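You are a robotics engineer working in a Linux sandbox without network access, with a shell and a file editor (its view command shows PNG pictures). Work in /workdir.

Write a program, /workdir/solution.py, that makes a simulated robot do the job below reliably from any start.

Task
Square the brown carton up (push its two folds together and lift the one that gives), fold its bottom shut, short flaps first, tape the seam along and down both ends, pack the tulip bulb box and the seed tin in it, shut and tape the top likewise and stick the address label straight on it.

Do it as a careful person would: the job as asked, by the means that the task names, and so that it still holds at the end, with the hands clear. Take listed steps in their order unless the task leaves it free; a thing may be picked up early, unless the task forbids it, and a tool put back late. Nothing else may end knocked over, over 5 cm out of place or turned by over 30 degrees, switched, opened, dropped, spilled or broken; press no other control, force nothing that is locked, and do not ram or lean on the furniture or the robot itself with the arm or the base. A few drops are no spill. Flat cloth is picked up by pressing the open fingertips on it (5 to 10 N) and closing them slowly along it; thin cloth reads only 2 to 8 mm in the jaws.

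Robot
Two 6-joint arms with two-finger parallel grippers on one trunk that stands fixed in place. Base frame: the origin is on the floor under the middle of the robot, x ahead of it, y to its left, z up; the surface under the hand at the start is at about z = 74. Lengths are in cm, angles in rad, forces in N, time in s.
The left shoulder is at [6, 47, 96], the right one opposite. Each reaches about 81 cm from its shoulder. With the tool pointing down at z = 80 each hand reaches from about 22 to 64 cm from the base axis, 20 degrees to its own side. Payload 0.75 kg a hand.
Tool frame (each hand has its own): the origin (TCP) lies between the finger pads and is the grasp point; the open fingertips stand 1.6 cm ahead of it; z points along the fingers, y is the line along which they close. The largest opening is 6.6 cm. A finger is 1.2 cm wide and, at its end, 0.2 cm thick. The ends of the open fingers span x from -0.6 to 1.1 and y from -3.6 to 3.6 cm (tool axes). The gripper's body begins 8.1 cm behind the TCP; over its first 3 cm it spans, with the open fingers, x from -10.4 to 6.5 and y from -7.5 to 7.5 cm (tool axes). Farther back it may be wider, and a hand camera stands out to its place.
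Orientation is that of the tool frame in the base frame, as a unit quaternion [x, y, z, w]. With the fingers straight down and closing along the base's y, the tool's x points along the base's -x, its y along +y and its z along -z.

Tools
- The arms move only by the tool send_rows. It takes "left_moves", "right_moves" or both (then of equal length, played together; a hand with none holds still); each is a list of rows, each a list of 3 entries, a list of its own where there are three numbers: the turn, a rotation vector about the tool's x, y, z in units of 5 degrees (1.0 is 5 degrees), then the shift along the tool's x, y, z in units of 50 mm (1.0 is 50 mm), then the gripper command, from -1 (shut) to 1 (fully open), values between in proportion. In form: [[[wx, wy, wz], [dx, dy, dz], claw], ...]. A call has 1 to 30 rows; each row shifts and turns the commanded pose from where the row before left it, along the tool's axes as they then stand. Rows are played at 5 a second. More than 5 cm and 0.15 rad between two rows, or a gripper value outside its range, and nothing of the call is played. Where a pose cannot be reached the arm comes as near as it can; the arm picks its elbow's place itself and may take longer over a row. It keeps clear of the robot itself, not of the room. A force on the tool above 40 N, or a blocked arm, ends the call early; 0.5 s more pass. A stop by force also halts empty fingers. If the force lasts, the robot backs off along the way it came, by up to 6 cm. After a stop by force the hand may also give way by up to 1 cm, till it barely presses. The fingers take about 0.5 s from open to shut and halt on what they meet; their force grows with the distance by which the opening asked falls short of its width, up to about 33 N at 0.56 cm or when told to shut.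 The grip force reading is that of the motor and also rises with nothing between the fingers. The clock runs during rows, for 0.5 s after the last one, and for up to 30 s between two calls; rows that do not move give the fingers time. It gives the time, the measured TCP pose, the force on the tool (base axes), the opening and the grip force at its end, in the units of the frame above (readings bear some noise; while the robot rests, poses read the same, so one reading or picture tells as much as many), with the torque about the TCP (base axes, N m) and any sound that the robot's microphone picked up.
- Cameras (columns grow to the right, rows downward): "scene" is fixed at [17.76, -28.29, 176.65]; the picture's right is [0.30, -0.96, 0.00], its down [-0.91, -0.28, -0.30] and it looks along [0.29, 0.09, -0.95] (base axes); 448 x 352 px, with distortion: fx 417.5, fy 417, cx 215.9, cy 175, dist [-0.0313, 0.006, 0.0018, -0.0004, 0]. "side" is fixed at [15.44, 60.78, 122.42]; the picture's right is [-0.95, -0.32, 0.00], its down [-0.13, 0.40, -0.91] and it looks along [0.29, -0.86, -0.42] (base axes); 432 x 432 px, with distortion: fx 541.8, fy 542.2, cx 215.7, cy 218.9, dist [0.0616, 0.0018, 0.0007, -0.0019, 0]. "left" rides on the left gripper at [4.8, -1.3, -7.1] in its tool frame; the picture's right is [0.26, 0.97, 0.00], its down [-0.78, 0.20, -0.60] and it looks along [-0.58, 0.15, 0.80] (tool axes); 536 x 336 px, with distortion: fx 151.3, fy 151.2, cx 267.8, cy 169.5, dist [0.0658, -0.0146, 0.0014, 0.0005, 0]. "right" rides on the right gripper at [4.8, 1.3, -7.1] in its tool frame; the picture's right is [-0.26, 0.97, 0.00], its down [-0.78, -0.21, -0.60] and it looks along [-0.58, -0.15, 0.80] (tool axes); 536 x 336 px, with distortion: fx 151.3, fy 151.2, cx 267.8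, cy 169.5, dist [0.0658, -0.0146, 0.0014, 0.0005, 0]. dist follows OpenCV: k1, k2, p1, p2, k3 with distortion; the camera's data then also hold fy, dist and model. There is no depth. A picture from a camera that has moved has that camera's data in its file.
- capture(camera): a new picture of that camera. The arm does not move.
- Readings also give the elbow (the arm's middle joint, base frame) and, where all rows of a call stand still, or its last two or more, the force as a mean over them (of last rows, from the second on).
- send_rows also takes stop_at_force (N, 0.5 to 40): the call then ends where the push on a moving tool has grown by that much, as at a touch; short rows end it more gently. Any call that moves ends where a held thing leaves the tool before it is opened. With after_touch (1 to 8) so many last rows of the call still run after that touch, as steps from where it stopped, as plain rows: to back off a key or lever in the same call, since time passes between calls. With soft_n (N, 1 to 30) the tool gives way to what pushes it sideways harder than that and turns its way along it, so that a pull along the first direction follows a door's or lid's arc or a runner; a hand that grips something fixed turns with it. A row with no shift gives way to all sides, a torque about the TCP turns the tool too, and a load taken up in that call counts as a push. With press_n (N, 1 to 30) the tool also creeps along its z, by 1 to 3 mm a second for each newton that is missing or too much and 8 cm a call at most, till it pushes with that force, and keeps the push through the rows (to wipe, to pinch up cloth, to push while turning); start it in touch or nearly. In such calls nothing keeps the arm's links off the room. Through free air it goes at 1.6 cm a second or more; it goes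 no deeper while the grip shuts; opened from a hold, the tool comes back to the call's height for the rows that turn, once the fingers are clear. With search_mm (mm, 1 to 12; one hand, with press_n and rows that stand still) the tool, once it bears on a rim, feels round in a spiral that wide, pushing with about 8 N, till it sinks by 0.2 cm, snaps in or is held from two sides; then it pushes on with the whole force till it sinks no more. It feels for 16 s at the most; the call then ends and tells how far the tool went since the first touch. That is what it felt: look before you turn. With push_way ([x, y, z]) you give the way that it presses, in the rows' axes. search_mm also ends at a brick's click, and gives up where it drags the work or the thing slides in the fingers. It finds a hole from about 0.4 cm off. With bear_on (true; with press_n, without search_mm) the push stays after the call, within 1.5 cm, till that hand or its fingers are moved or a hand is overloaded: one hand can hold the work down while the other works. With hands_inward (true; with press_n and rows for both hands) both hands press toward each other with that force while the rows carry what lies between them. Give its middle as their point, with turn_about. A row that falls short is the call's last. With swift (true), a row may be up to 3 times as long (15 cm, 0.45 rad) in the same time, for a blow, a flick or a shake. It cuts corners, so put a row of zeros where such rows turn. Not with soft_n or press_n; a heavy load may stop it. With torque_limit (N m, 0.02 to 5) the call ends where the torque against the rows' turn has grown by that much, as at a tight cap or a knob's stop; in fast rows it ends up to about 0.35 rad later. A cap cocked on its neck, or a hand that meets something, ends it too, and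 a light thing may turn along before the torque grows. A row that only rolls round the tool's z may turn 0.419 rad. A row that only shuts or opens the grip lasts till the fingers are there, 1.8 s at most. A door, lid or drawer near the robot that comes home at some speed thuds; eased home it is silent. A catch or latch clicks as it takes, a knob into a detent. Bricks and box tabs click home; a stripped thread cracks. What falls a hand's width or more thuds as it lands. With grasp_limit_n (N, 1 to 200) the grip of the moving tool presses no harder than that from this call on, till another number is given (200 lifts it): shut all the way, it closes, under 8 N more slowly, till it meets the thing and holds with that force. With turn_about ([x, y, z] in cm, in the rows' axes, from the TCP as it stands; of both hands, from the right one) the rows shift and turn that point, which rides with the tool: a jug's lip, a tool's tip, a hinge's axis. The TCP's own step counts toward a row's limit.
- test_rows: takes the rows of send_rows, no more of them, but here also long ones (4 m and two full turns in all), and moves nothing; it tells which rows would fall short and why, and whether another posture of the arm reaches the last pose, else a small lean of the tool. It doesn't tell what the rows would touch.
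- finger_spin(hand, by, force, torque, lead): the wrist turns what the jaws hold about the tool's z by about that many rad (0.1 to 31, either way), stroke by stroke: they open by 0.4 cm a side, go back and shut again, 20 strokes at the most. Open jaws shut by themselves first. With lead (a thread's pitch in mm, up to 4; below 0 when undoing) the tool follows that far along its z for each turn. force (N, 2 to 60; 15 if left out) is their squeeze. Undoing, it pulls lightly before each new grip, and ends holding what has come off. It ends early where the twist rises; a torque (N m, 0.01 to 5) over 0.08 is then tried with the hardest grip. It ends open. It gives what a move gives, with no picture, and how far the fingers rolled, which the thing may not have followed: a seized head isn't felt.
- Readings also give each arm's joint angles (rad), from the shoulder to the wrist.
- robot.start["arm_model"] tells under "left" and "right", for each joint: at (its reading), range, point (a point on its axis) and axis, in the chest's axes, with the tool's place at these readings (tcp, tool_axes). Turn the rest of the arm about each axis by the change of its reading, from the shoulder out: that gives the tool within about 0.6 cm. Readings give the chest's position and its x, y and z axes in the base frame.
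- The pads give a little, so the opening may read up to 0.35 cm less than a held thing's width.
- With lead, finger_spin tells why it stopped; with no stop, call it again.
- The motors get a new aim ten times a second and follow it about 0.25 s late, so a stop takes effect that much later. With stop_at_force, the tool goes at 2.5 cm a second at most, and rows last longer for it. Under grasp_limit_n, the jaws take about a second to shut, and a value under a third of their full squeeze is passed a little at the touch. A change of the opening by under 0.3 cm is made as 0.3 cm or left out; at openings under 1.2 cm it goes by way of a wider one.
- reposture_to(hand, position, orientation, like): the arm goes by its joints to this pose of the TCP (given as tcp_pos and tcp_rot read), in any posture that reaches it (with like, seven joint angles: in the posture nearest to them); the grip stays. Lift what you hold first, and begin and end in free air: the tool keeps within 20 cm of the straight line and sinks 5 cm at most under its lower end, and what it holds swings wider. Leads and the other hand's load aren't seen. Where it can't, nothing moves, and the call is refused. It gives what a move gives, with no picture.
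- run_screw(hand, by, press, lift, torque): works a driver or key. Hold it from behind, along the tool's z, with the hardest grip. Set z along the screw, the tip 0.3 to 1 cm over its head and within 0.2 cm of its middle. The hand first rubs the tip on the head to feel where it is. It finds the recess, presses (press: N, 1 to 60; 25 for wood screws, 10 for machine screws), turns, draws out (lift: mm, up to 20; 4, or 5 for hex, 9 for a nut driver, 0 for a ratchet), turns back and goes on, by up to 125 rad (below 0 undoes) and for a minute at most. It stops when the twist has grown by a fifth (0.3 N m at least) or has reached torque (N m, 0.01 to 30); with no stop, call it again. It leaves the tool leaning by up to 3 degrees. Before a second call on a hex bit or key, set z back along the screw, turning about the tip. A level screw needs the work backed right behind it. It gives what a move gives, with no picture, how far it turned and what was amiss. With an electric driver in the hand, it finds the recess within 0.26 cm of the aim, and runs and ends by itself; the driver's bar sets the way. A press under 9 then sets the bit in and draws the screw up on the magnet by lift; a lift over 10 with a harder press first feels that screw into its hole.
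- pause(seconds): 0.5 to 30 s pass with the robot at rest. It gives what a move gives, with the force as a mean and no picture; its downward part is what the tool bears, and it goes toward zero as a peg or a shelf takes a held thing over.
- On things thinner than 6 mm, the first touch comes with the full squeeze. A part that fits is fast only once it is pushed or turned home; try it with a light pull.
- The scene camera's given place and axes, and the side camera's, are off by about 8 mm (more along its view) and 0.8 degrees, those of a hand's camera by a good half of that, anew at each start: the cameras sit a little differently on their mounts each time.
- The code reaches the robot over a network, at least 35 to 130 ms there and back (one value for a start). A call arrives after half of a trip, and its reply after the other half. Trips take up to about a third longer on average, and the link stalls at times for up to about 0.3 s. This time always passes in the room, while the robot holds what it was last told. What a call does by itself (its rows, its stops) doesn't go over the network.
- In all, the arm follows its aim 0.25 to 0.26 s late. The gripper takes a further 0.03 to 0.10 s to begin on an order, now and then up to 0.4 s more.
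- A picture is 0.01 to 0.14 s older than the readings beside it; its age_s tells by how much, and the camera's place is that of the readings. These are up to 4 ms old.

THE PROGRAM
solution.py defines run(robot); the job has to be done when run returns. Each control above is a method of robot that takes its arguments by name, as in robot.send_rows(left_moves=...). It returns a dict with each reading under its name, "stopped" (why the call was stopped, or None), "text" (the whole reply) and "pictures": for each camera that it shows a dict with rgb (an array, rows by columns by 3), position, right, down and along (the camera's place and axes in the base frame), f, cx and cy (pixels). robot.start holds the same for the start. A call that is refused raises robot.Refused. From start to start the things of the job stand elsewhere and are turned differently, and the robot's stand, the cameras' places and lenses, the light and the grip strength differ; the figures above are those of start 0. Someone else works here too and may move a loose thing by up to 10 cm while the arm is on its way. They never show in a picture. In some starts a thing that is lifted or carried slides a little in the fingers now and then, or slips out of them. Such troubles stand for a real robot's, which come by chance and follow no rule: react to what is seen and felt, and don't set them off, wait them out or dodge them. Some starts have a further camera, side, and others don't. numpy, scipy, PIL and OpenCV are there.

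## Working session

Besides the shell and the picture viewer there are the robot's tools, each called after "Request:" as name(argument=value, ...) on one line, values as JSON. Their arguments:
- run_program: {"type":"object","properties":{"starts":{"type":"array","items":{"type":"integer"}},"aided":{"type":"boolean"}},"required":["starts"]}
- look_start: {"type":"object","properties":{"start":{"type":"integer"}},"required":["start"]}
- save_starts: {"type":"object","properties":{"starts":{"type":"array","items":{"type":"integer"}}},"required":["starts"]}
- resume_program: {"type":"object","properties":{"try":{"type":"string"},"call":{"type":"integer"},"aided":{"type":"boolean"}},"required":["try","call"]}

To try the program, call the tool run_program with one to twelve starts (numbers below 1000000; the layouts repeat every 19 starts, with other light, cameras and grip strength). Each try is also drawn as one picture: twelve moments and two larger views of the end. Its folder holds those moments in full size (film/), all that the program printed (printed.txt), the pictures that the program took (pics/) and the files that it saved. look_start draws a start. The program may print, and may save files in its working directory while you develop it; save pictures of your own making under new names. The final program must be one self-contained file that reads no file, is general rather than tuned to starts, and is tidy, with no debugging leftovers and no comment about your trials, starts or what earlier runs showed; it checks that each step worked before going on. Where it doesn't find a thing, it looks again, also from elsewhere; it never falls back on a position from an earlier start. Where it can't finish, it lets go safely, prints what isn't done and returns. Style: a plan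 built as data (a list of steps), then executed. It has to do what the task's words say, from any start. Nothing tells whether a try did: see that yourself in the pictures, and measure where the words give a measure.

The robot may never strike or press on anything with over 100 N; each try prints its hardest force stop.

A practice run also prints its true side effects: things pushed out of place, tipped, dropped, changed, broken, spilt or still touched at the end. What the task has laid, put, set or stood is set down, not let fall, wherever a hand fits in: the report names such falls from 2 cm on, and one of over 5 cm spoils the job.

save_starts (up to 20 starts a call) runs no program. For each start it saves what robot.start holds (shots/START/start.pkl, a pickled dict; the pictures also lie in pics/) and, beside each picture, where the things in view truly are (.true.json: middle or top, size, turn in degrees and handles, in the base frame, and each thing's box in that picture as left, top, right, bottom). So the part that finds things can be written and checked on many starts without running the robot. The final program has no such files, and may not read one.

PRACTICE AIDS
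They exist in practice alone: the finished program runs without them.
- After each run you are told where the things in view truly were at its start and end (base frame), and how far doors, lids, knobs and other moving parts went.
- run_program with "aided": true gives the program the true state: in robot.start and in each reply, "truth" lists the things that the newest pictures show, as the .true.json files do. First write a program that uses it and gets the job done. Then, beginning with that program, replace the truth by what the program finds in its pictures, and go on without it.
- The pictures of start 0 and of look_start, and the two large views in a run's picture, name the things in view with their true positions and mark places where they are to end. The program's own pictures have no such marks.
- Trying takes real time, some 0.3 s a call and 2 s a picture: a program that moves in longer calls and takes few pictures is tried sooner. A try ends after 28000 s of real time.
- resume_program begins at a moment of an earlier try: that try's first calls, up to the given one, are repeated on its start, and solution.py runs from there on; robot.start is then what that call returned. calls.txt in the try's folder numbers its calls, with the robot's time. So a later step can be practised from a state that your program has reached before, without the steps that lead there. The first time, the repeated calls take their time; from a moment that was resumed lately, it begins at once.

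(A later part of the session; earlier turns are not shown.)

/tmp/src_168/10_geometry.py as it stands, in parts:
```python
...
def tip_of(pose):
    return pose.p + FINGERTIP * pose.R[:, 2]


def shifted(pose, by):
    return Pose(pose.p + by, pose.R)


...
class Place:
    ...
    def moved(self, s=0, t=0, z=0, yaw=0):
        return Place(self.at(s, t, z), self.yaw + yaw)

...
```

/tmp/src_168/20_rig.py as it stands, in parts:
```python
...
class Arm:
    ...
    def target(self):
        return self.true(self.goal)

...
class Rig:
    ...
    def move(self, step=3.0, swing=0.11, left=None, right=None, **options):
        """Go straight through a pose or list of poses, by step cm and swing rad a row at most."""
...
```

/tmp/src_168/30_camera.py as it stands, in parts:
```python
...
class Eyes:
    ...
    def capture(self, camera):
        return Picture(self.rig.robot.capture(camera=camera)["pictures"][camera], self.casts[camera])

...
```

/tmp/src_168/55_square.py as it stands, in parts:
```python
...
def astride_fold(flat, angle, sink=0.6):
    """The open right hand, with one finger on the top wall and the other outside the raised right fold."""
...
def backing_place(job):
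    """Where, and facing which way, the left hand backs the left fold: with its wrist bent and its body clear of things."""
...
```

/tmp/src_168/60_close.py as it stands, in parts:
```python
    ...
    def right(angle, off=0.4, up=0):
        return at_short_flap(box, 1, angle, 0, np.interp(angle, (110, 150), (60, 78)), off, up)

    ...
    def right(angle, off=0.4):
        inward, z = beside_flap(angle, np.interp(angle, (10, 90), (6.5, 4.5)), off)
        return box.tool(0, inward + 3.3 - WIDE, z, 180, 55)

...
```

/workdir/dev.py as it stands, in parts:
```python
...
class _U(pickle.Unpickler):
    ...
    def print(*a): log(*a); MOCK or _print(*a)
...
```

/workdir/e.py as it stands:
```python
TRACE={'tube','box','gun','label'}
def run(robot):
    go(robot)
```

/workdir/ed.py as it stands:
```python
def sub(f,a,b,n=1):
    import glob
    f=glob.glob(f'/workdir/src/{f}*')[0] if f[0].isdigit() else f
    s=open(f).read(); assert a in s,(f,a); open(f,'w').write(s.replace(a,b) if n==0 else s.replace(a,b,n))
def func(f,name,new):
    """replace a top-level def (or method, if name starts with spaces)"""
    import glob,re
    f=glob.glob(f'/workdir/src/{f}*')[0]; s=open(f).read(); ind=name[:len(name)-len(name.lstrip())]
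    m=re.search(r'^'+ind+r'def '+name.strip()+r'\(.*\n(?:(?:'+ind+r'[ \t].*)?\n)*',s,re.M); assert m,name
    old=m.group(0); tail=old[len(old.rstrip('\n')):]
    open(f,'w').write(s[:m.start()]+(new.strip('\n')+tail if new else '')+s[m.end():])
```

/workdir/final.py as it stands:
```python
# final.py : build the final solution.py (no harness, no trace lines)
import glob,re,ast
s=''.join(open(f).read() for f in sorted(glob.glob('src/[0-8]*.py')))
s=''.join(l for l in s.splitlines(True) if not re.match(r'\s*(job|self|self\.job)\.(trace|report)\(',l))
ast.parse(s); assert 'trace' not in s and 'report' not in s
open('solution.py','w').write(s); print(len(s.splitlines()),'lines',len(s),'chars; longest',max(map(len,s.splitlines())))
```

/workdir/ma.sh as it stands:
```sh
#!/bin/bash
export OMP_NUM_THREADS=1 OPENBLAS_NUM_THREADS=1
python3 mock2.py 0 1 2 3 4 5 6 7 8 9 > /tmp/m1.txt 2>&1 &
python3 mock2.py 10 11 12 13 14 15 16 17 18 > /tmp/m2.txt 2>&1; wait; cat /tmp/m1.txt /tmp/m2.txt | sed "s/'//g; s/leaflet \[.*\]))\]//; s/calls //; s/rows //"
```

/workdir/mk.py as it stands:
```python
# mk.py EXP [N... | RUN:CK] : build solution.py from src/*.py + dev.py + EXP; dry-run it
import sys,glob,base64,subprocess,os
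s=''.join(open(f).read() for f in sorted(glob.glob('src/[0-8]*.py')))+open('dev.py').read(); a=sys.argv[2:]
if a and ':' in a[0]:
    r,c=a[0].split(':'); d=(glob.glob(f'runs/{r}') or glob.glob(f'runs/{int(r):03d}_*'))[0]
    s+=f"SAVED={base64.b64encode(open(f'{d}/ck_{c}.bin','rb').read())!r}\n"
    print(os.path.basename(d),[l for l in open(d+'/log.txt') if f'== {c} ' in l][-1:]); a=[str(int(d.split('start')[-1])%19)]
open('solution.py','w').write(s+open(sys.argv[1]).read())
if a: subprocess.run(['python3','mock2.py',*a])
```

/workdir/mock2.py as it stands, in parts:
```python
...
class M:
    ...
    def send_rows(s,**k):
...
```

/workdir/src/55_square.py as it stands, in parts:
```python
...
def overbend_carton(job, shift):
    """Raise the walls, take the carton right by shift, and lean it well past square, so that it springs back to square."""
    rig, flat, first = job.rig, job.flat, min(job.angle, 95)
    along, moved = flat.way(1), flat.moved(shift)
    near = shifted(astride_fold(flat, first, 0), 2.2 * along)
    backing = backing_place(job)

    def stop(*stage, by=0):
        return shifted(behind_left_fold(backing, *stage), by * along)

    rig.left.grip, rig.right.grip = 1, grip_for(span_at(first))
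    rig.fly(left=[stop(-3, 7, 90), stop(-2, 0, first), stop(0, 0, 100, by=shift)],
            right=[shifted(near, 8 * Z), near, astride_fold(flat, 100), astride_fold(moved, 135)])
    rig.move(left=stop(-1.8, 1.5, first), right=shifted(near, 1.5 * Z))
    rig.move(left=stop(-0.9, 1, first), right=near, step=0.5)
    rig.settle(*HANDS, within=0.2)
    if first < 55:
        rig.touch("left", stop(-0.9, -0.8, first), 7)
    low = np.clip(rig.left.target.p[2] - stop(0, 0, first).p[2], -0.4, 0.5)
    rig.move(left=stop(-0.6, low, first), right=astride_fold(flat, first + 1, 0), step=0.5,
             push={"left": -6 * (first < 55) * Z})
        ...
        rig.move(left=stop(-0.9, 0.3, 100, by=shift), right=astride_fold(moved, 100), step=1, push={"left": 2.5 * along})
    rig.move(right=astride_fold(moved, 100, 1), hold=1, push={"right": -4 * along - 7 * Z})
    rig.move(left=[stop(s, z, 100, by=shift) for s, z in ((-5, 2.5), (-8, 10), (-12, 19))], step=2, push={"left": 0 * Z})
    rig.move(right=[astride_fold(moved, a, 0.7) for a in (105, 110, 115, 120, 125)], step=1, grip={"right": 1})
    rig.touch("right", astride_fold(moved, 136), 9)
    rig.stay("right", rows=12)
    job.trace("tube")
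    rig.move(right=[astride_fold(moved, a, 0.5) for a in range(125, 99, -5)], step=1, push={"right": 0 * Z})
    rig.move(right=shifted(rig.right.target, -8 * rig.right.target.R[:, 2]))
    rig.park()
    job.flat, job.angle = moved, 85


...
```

View /workdir/v/a.png

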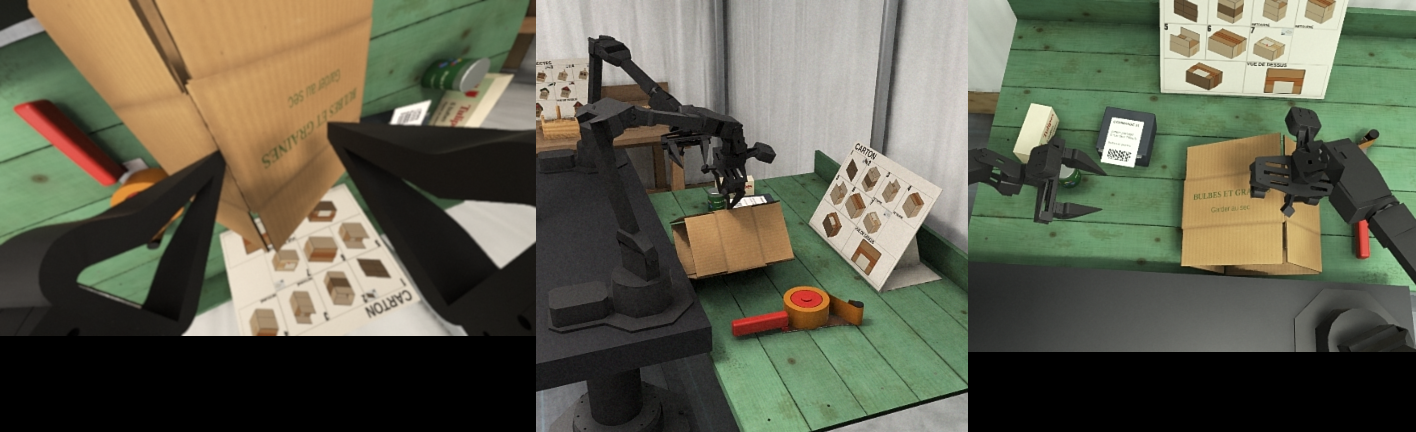

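Request:
resume_program(try="169_start420", call=178)

```text
start 420: the program ran to its end; ended at 298 s after 3 calls; force stops 0; side effects: order carton right is still touched; order carton back is still touched; picture: runs/171_start420/film.png
truly, at the start (base frame, cm): brown carton middle [38.5, -20.2, 74.2], turned -79.0 degrees; tulip bulb box middle [35.2, -0.4, 77.5], turned 172.0 degrees; brown carton inside top [34.1, -21.0, 81.8], turned -79.0 degrees; seed tin middle [40.1, 13.6, 77.7], turned 23.0 degrees; address label middle [47.0, 0.7, 81.5], turned -97.0 degrees; label feeder middle [49.6, 0.4, 77.7], turned -97.0 degrees; brown carton back wall middle [41.2, -34.9, 75.1], turned to 178.0 degrees (shut 90.0, open 0.0); brown carton left wall middle [38.0, -17.2, 74.8], turned to 2.0 degrees (shut 90.0, open 0.0); brown carton front bottom flap middle [29.8, -21.8, 74.2], turned to 0.0 degrees (shut 90.0, open 0.0); brown carton left bottom flap middle [29.6, -18.8, 74.8], turned to 0.0 degrees (shut 90.0, open 0.0); brown carton back bottom flap middle [32.5, -36.6, 75.1], turned to 0.0 degrees (shut 90.0, open 0.0); brown carton front top flap middle [47.2, -18.6, 74.2], turned to 0.0 degrees (shut 90.0, open 0.0); brown carton left top flap middle [46.3, -15.7, 74.8], turned to 0.0 degrees (shut 90.0, open 0.0); brown carton back top flap middle [50.0, -33.3, 75.1], turned to 0.0 degrees (shut 90.0, open 0.0); brown carton right bottom flap middle [33.4, -39.5, 74.4], turned to -0.0 degrees (shut 90.0, open 0.0); red tape gun middle [39.4, -52.8, 76.9], turned -2.0 degrees
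truly, at the end (base frame, cm): brown carton middle [31.1, -24.4, 74.3], turned -89.0 degrees; tulip bulb box middle [49.4, 22.2, 77.5], turned 171.0 degrees; brown carton inside top [26.6, -24.5, 81.9], turned -89.0 degrees; seed tin middle [40.1, 13.6, 77.7], turned 23.0 degrees; address label middle [47.0, 0.7, 81.5], turned -97.0 degrees; brown carton back wall middle [30.8, -13.8, 85.2], turned to 45.0 degrees (shut 90.0, open 0.0); brown carton right wall middle [31.1, -29.7, 79.9], turned to 135.0 degrees (shut 90.0, open 0.0); brown carton back bottom flap middle [21.9, -13.9, 85.1], turned to 0.0 degrees (shut 90.0, open 0.0); brown carton back top flap middle [39.7, -13.6, 85.3], turned to 0.0 degrees (shut 90.0, open 0.0); brown carton right bottom flap middle [22.6, -29.9, 79.8], turned to -0.0 degrees (shut 90.0, open 0.0); brown carton right top flap middle [39.6, -29.6, 80.0], turned to -0.0 degrees (shut 90.0, open 0.0); brown carton left wall middle [30.8, -8.5, 79.6], turned to 135.0 degrees (shut 90.0, open 0.0); brown carton front bottom flap middle [22.2, -24.6, 74.2], turned to 0.9 degrees (shut 90.0, open 0.0); brown carton front top flap middle [40.0, -24.3, 74.4], turned to 0.0 degrees (shut 90.0, open 0.0); brown carton left bottom flap middle [22.3, -8.6, 79.5], turned to 0.0 degrees (shut 90.0, open 0.0); brown carton left top flap middle [39.3, -8.3, 79.7], turned to 0.0 degrees (shut 90.0, open 0.0)
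truly, parts that move: brown carton back wall turns from 90 (shut) to 0 (open) degrees: 178 at the start, 45 to 178 on the way, 45 at the end; brown carton left wall turns from 90 (shut) to 0 (open) degrees: 2 at the start, 2 to 135 on the way, 135 at the end; brown carton front bottom flap turns from 90 (shut) to 0 (open) degrees: 0 at the start, 0 to 0.9 on the way, 0.9 at the end; brown carton left bottom flap turns from 90 (shut) to 0 (open) degrees: 0 at the start, 0 to 0 on the way, 0 at the end; brown carton back bottom flap turns from 90 (shut) to 0 (open) degrees: 0 at the start, 0 to 0 on the way, 0 at the end; brown carton front top flap turns from 90 (shut) to 0 (open) degrees: 0 at the start, 0 to 0 on the way, 0 at the end; brown carton left top flap turns from 90 (shut) to 0 (open) degrees: 0 at the start, 0 to 0 on the way, 0 at the end; brown carton back top flap turns from 90 (shut) to 0 (open) degrees: 0 at the start, 0 to 0 on the way, 0 at the end
{'right_tcp_pos': [30.33, -21.57, 87.12], 'right_tcp_rot': [-0.033, 0.995, 0.093, 0.006], 'right_ft_force': [0.4, 0.0, -0.6], 'right_mean force': [0.98, -0.06, -1.04], 'right_moment': [-0.11, 0.13, 0.06], 'right_gripper_width': 6.47, 'right_finger_force': 0.3}
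```

```bash
cd /workdir && cat > t105.py <<'EOF'
from PIL import Image; import glob,sys
d=sorted(glob.glob('runs/*_start*'))[-1]; n=int(sys.argv[1]) if len(sys.argv)>1 else 3
f=sorted(glob.glob(d+'/pics/*.png'))[-n:]
im=[Image.open(x) for x in f]; o=Image.new('RGB',(536*3,432*((n+2)//3)))
for k,i in enumerate(im): o.paste(i,(536*(k%3),432*(k//3)))
o.save('v/a.png')
EOF
python3 t105.py; cat src/10_geometry.py | sed -n 1,140p
```

```text
"""Pack a carton with two soft arms: square it, shut and tape it, fill it, label it.

Lengths are in cm, forces in N; angles are in degrees wherever a pose is written down.
"""
import re
from collections import namedtuple
from functools import cache, cached_property
from itertools import product

import cv2
import numpy as np
from scipy import ndimage
from scipy.optimize import least_squares
from scipy.spatial import ConvexHull
from scipy.spatial.transform import Rotation

# ---------------------------------------------------------------- geometry

X, Y, Z = np.eye(3)
rad, deg, norm = np.radians, np.degrees, np.linalg.norm
HANDS = ("left", "right")
TABLE = 74.0
STAND_FRONT, STAND_TOP = 17.8, 84.2  # of the robot's own stand, with the gap that the robot keeps from it
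FINGERTIP = 1.6  # how far the fingertips stand ahead of the TCP

Pose = namedtuple("Pose", "p R")


class Trouble(Exception):
    """A step did not work."""


class Stopped(Trouble):
    """The robot ended a move early."""


def expect(condition, complaint):
    if not condition:
        raise Trouble(complaint)


def vec(*values):
    return np.array(values, float)


def unit(v):
    return np.asarray(v, float) / norm(v)


def skew(v):
    return np.cross(np.eye(3), v)


def rot(rotvec):
    return cv2.Rodrigues(np.asarray(rotvec, float))[0]


def rotvec(R):
    return Rotation.from_matrix(R).as_rotvec()


def turn(axis, degrees):
    return rot(rad(degrees) * axis)


def sin(degrees):
    return np.sin(rad(degrees))


def cos(degrees):
    return np.cos(rad(degrees))


def heading(azimuth):
    return vec(cos(azimuth), sin(azimuth), 0)


def azimuth(v):
    return deg(np.arctan2(v[1], v[0]))


def wrap(angle, period=360.0):
    return (angle + period / 2) % period - period / 2


def aim(az, pitch, roll=0.0):
    """Tool pointing along az, pitch below level; at roll 0 the jaws close level, bulky side up."""
    return turn(Z, az) @ turn(Y, 90 + pitch) @ turn(Z, roll)


def frame(z, x):
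    z = unit(z)
    x = unit(x - z * (x @ z))
    return np.column_stack([x, np.cross(z, x), z])


def tip(p, R):
    """The TCP pose that puts the middle of the fingertips at p."""
    return Pose(p - FINGERTIP * R[:, 2], R)


def tip_of(pose):
    return pose.p + FINGERTIP * pose.R[:, 2]


def shifted(pose, by):
    return Pose(pose.p + by, pose.R)


def between(a, b, s):
    return Pose(a.p + s * (b.p - a.p), a.R @ rot(s * rotvec(a.R.T @ b.R)))


def gap(a, b):
    """Distance (cm) and angle (rad) between two poses."""
    return norm(b.p - a.p), norm(rotvec(a.R.T @ b.R))


class Place:
    """A level frame: s runs along its yaw, t to the left of that, z up."""

    def __init__(self, p, yaw):
        self.p, self.yaw, self.R = vec(*p), yaw, turn(Z, yaw)

    def way(self, s=0, t=0, z=0):
        return self.R @ vec(s, t, z)

    def at(self, s=0, t=0, z=0):
        return self.p + self.way(s, t, z)

    def moved(self, s=0, t=0, z=0, yaw=0):
        return Place(self.at(s, t, z), self.yaw + yaw)

    def toward(self, other, share):
        return Place(self.p + share * (other.p - self.p), self.yaw + share * wrap(other.yaw - self.yaw))

    def local(self, points):
        return (points - self.p) @ self.R

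    def world(self, points):
```

View /workdir/v/a.png

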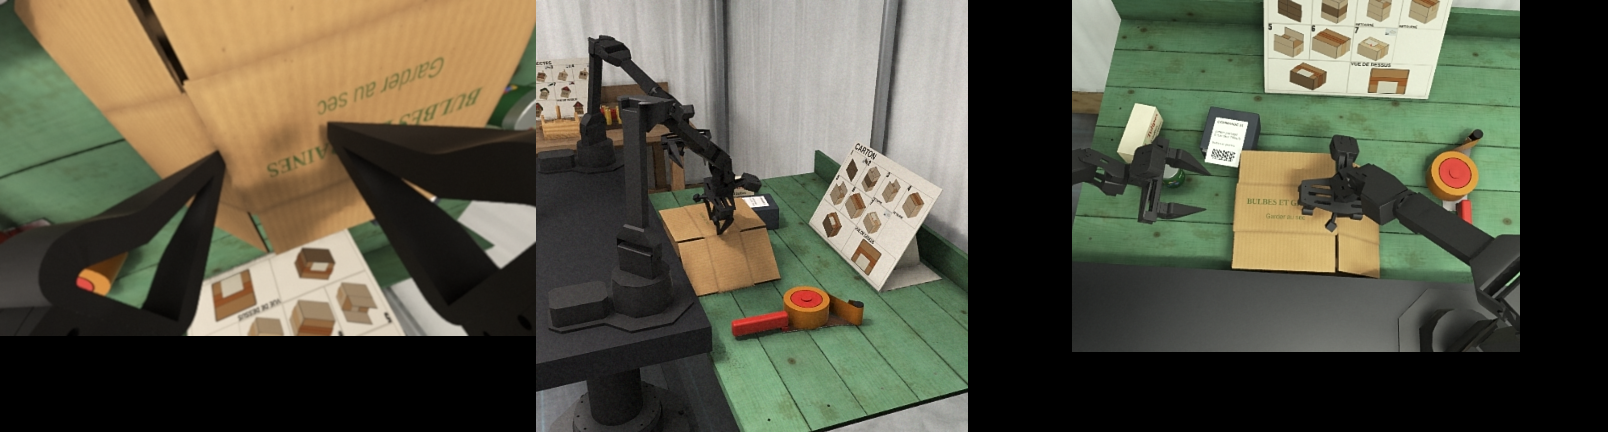

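```bash
cd /workdir && cat > solution.py <<'EOF'
def run(robot):
    robot.capture(camera='right')
    s = robot.send_rows(right_moves=[[[1.1, 0, 0], [0, 0, 0], 1]] * 4, turn_about=[0, 3.3, 1.6])
    print({k: s[k] for k in s if k.startswith('right_') and 'joint' not in k and 'elbow' not in k})
    robot.capture(camera='right')
    robot.capture(camera='side')
    s = robot.send_rows(right_moves=[[[0, 0, 0], [0, 0, -0.53], 1]] * 3)
    for c in ('right', 'side', 'scene'):
        robot.capture(camera=c)
EOF
```

```text
(no output)
```

Request:
resume_program(try="169_start420", call=179)

```text
start 420: the program ran to its end; ended at 304 s after 8 calls; force stops 0; side effects: none; picture: runs/172_start420/film.png
truly, at the start (base frame, cm): brown carton middle [38.5, -20.2, 74.2], turned -79.0 degrees; tulip bulb box middle [35.2, -0.4, 77.5], turned 172.0 degrees; brown carton inside top [34.1, -21.0, 81.8], turned -79.0 degrees; seed tin middle [40.1, 13.6, 77.7], turned 23.0 degrees; address label middle [47.0, 0.7, 81.5], turned -97.0 degrees; label feeder middle [49.6, 0.4, 77.7], turned -97.0 degrees; brown carton back wall middle [41.2, -34.9, 75.1], turned to 178.0 degrees (shut 90.0, open 0.0); brown carton left wall middle [38.0, -17.2, 74.8], turned to 2.0 degrees (shut 90.0, open 0.0); brown carton front bottom flap middle [29.8, -21.8, 74.2], turned to 0.0 degrees (shut 90.0, open 0.0); brown carton left bottom flap middle [29.6, -18.8, 74.8], turned to 0.0 degrees (shut 90.0, open 0.0); brown carton back bottom flap middle [32.5, -36.6, 75.1], turned to 0.0 degrees (shut 90.0, open 0.0); brown carton front top flap middle [47.2, -18.6, 74.2], turned to 0.0 degrees (shut 90.0, open 0.0); brown carton left top flap middle [46.3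, -15.7, 74.8], turned to 0.0 degrees (shut 90.0, open 0.0); brown carton back top flap middle [50.0, -33.3, 75.1], turned to 0.0 degrees (shut 90.0, open 0.0); brown carton right bottom flap middle [33.4, -39.5, 74.4], turned to -0.0 degrees (shut 90.0, open 0.0); red tape gun middle [39.4, -52.8, 76.9], turned -2.0 degrees
truly, at the end (base frame, cm): brown carton middle [30.6, -26.9, 74.2], turned -92.0 degrees; tulip bulb box middle [49.4, 22.2, 77.5], turned 171.0 degrees; seed tin middle [40.1, 13.6, 77.7], turned 23.0 degrees; address label middle [47.0, 0.7, 81.5], turned -97.0 degrees; brown carton back wall middle [30.6, -27.0, 89.5], turned to 90.6 degrees (shut 90.0, open 0.0); brown carton back bottom flap middle [21.7, -26.8, 89.5], turned to 0.0 degrees (shut 90.0, open 0.0); brown carton back top flap middle [39.5, -27.2, 89.5], turned to 0.0 degrees (shut 90.0, open 0.0); brown carton left wall middle [30.9, -16.2, 81.9], turned to 89.4 degrees (shut 90.0, open 0.0); brown carton right wall middle [30.3, -37.6, 81.9], turned to 89.4 degrees (shut 90.0, open 0.0); brown carton left bottom flap middle [22.4, -16.0, 81.9], turned to 0.0 degrees (shut 90.0, open 0.0); brown carton right bottom flap middle [21.8, -37.4, 81.8], turned to 0.0 degrees (shut 90.0, open 0.0); brown carton left top flap middle [39.4, -16.5, 81.9], turned to 0.0 degrees (shut 90.0, open 0.0); brown carton right top flap middle [38.8, -37.8, 81.8], turned to 0.0 degrees (shut 90.0, open 0.0); brown carton front bottom flap middle [21.7, -26.6, 74.2], turned to 0.8 degrees (shut 90.0, open 0.0); brown carton front top flap middle [39.5, -27.1, 74.2], turned to 0.0 degrees (shut 90.0, open 0.0); label feeder middle [49.6, 0.4, 77.7], turned -97.0 degrees
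truly, parts that move: brown carton back wall turns from 90 (shut) to 0 (open) degrees: 178 at the start, 45 to 178 on the way, 90.6 at the end; brown carton left wall turns from 90 (shut) to 0 (open) degrees: 2 at the start, 2 to 135 on the way, 89.4 at the end; brown carton front bottom flap turns from 90 (shut) to 0 (open) degrees: 0 at the start, 0 to 0.9 on the way, 0.8 at the end; brown carton left bottom flap turns from 90 (shut) to 0 (open) degrees: 0 at the start, 0 to 0 on the way, 0 at the end; brown carton back bottom flap turns from 90 (shut) to 0 (open) degrees: 0 at the start, 0 to 0 on the way, 0 at the end; brown carton front top flap turns from 90 (shut) to 0 (open) degrees: 0 at the start, 0 to 0 on the way, 0 at the end; brown carton left top flap turns from 90 (shut) to 0 (open) degrees: 0 at the start, 0 to 0 on the way, 0 at the end; brown carton back top flap turns from 90 (shut) to 0 (open) degrees: 0 at the start, 0 to 0 on the way, 0 at the end
{'right_tcp_pos': [30.32, -27.57, 91.83], 'right_tcp_rot': [-0.023, 0.996, -0.082, 0.013], 'right_ft_force': [-3.4, -2.4, -1.2], 'right_moment': [0.13, -0.03, 0.0], 'right_gripper_width': 6.47, 'right_finger_force': 0.0}
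```

```bash
cd /workdir && python3 t105.py 6
```

```text
(no output)
```

View /workdir/v/a.png

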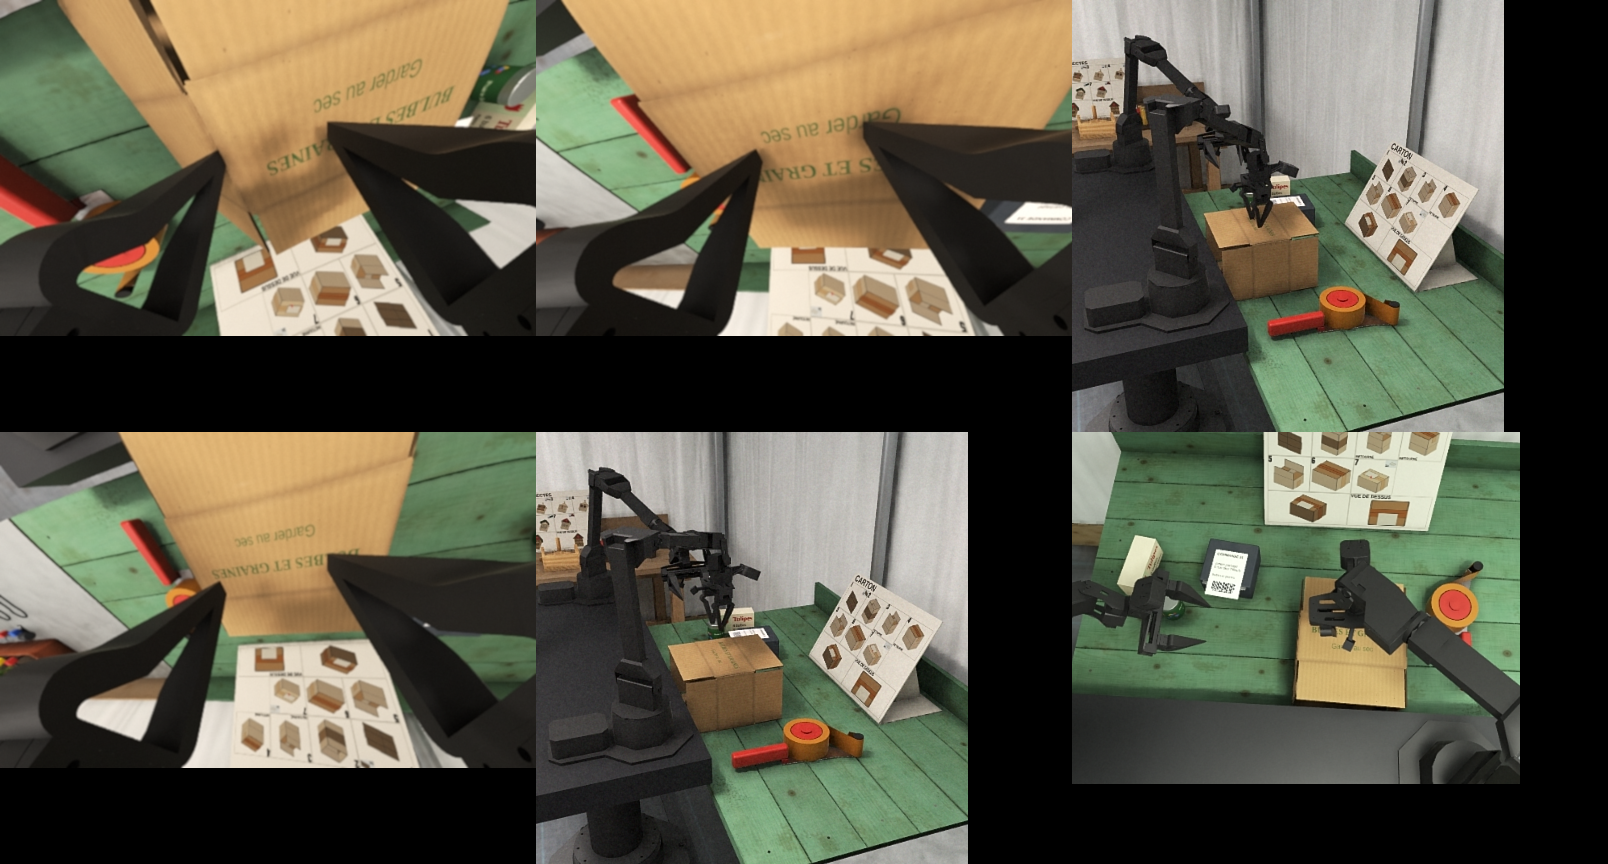

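```bash
cd /workdir && cat > p_.py <<'EOF'
from ed import *
sub('55', '''    backing = backing_place(job)

    def stop(''', '''    rocked = tip(tip_of(astride_fold(moved, 100, -0.6)), aim(moved.yaw + 180, 98, 90))
    backing = backing_place(job)

    def stop(''')
sub('55', '''astride_fold(flat, 100), astride_fold(moved, 135)])''', '''astride_fold(flat, 100), astride_fold(moved, 135), rocked])''')
sub('55', '''    rig.move(right=shifted(rig.right.target, -8 * rig.right.target.R[:, 2]))
''', '''    rig.move(right=rocked, swing=0.08, hold=1)  # onto the inner fingertip, since the crease can pinch the outer one
    rig.move(right=shifted(astride_fold(moved, 100), 8 * Z))
''')
EOF
python3 p_.py && python3 mk.py e.py && (time ./ma.sh) 2>&1 | cut -c1-220; cat t90.py t93.py
```

```text
0 463 3345 19s {7.stand_carton r stand: 0.5}
1 463 3351 19s {7.stand_carton r stand: 0.6}
2 462 3316 20s {25.take_label l stand: 0.4}
3 447 3220 19s {7.stand_carton r stand: 0.5}
4 432 3130 18s {7.stand_carton r stand: 0.5, 14.go r gun: 0.4}
5 463 3318 19s {7.stand_carton r stand: 0.5}
6 447 3187 18s {7.stand_carton r stand: 0.3}
7 447 3237 18s {13.return_gun r mount: 0.7, 23.return_gun r mount: 0.7}
8 447 3193 17s {7.stand_carton r stand: 0.5}
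9 433 3162 16s {7.stand_carton r stand: 0.7}
10 448 3250 19s {}
11 464 3310 19s {2.carry l feeder: 0.1, 7.stand_carton r mount: 0.5}
12 446 3181 19s {}
13 450 3225 19s {7.stand_carton r room2: 0.0, 7.stand_carton r mount: -1.7, 19.stroke l room1: 0.02, 20.shift_hold l room1: 0.01, 22.shift_hold l room1: 0.01}
14 447 3247 18s {7.stand_carton r mount: 0.4}
15 445 3281 19s {}
16 435 3211 17s {}
17 445 3245 18s {6.overbend_carton l feeder: 0.5, 14.go l feeder: -0.1, 14.turn_over l feeder: 0.0, 17.shift_carton l feeder: 0.2, 25.take_label l stand: 0.4}
18 449 3289 17s {7.stand_carton r stand: 0.5}

real	3m2.583s
user	5m41.825s
sys	0m1.187s
import sys,glob,json,numpy as np
from PIL import Image
run=sys.argv[1]; ims=[]
for d in sorted(glob.glob(f'runs/{run}_start*')):
    fs=sorted(glob.glob(d+'/pics/*_scene.png'),key=lambda f:int(f.split('/')[-1].split('_')[0]))
    im=Image.open(fs[-1]).convert('RGB'); a=np.asarray(im).astype(float)+12; l=np.log(a)
    m=(l[...,0]-l[...,1]>0.1)&(l[...,1]-l[...,2]>0.25); m[:,290:]=0
    from scipy import ndimage
    lab,n=ndimage.label(ndimage.binary_opening(m,iterations=2)); k=1+np.argmax(np.bincount(lab.ravel())[1:]); y,x=ndimage.center_of_mass(lab==k)
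    ims.append(im.crop((int(x-65),int(y-65),int(x+65),int(y+65))).resize((300,300),Image.BICUBIC)); print(d,end=' ')
W=Image.new('RGB',(1200,300*((len(ims)+3)//4)))
for i,im in enumerate(ims): W.paste(im,(300*(i%4),300*(i//4)))
W.save('v/a.png')
import glob,json,numpy as np
from PIL import Image
ims=[]
for d in sorted(glob.glob('runs/15[23]_start*')):
    fs=sorted(glob.glob(d+'/pics/*_scene.png'),key=lambda f:int(f.split('/')[-1].split('_')[0]))
    c=json.load(open(fs[0][:-3]+'json')); g=lambda k:np.array(c[k],float)
    def px(p):
        v=np.array(p)-g('position'); z=v@g('along'); f=c.get('f',c.get('fx')); return int(c['cx']+f*v@g('right')/z),int(c['cy']+f*v@g('down')/z)
    x,y=px((38,-15,90)); sc=[]
    for f in fs:
        a=np.log(np.asarray(Image.open(f).convert('RGB').crop((x-45,y-45,x+45,y+45))).astype(float)+12)
        rg=a[...,0]-a[...,1]; card=rg>0.05
        sc.append(((rg>np.median(rg[card])+0.13)&(a[...,0]>np.median(a[...,0][card])-0.1)).sum() if card.any() else 0)
    k=[i for i,s in enumerate(sc) if s>550 and i>8 and int(fs[i].split('/')[-1].split('_')[0])<0.72*int(fs[-1].split('/')[-1].split('_')[0])]
    f=fs[k[-1]] if k else fs[len(fs)*11//20]; print(d[-3:],f.split('/')[-1][:3],bool(k),end='; ')
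    ims.append(Image.open(f).convert('RGB').crop((x-85,y-85,x+85,y+85)).resize((220,220),Image.BICUBIC))
W=Image.new('RGB',(1320,880))
for i,im in enumerate(ims): W.paste(im,(220*(i%6),220*(i//6)))
W.save('v/bottoms.png')
```

```bash
cd /workdir && python3 t90.py 169; sed -i "s#runs/15\[23\]_start\*#runs/16[79]_start*#" t93.py; python3 t93.py; python3 final.py && cp solution.py /tmp/solution_173.py; rm -rf /tmp/src_173; cp -r src /tmp/src_173
```

```text
runs/169_start1018 runs/169_start401 runs/169_start411 runs/169_start414 runs/169_start415 runs/169_start416 runs/169_start417 runs/169_start418 runs/169_start419 runs/169_start420 runs/169_start421 runs/169_start422 018 068 False; 394 424 True; 400 367 True; 401 037 False; 403 406 True; 404 391 True; 406 606 True; 407 390 True; 408 377 True; 409 393 True; 410 430 True; 413 475 True; 018 405 False; 401 409 True; 411 467 True; 414 490 True; 415 369 True; 416 421 True; 417 365 True; 418 392 True; 419 410 True; 420 139 False; 421 387 False; 422 387 True; 2680 lines 125665 chars; longest 132
```

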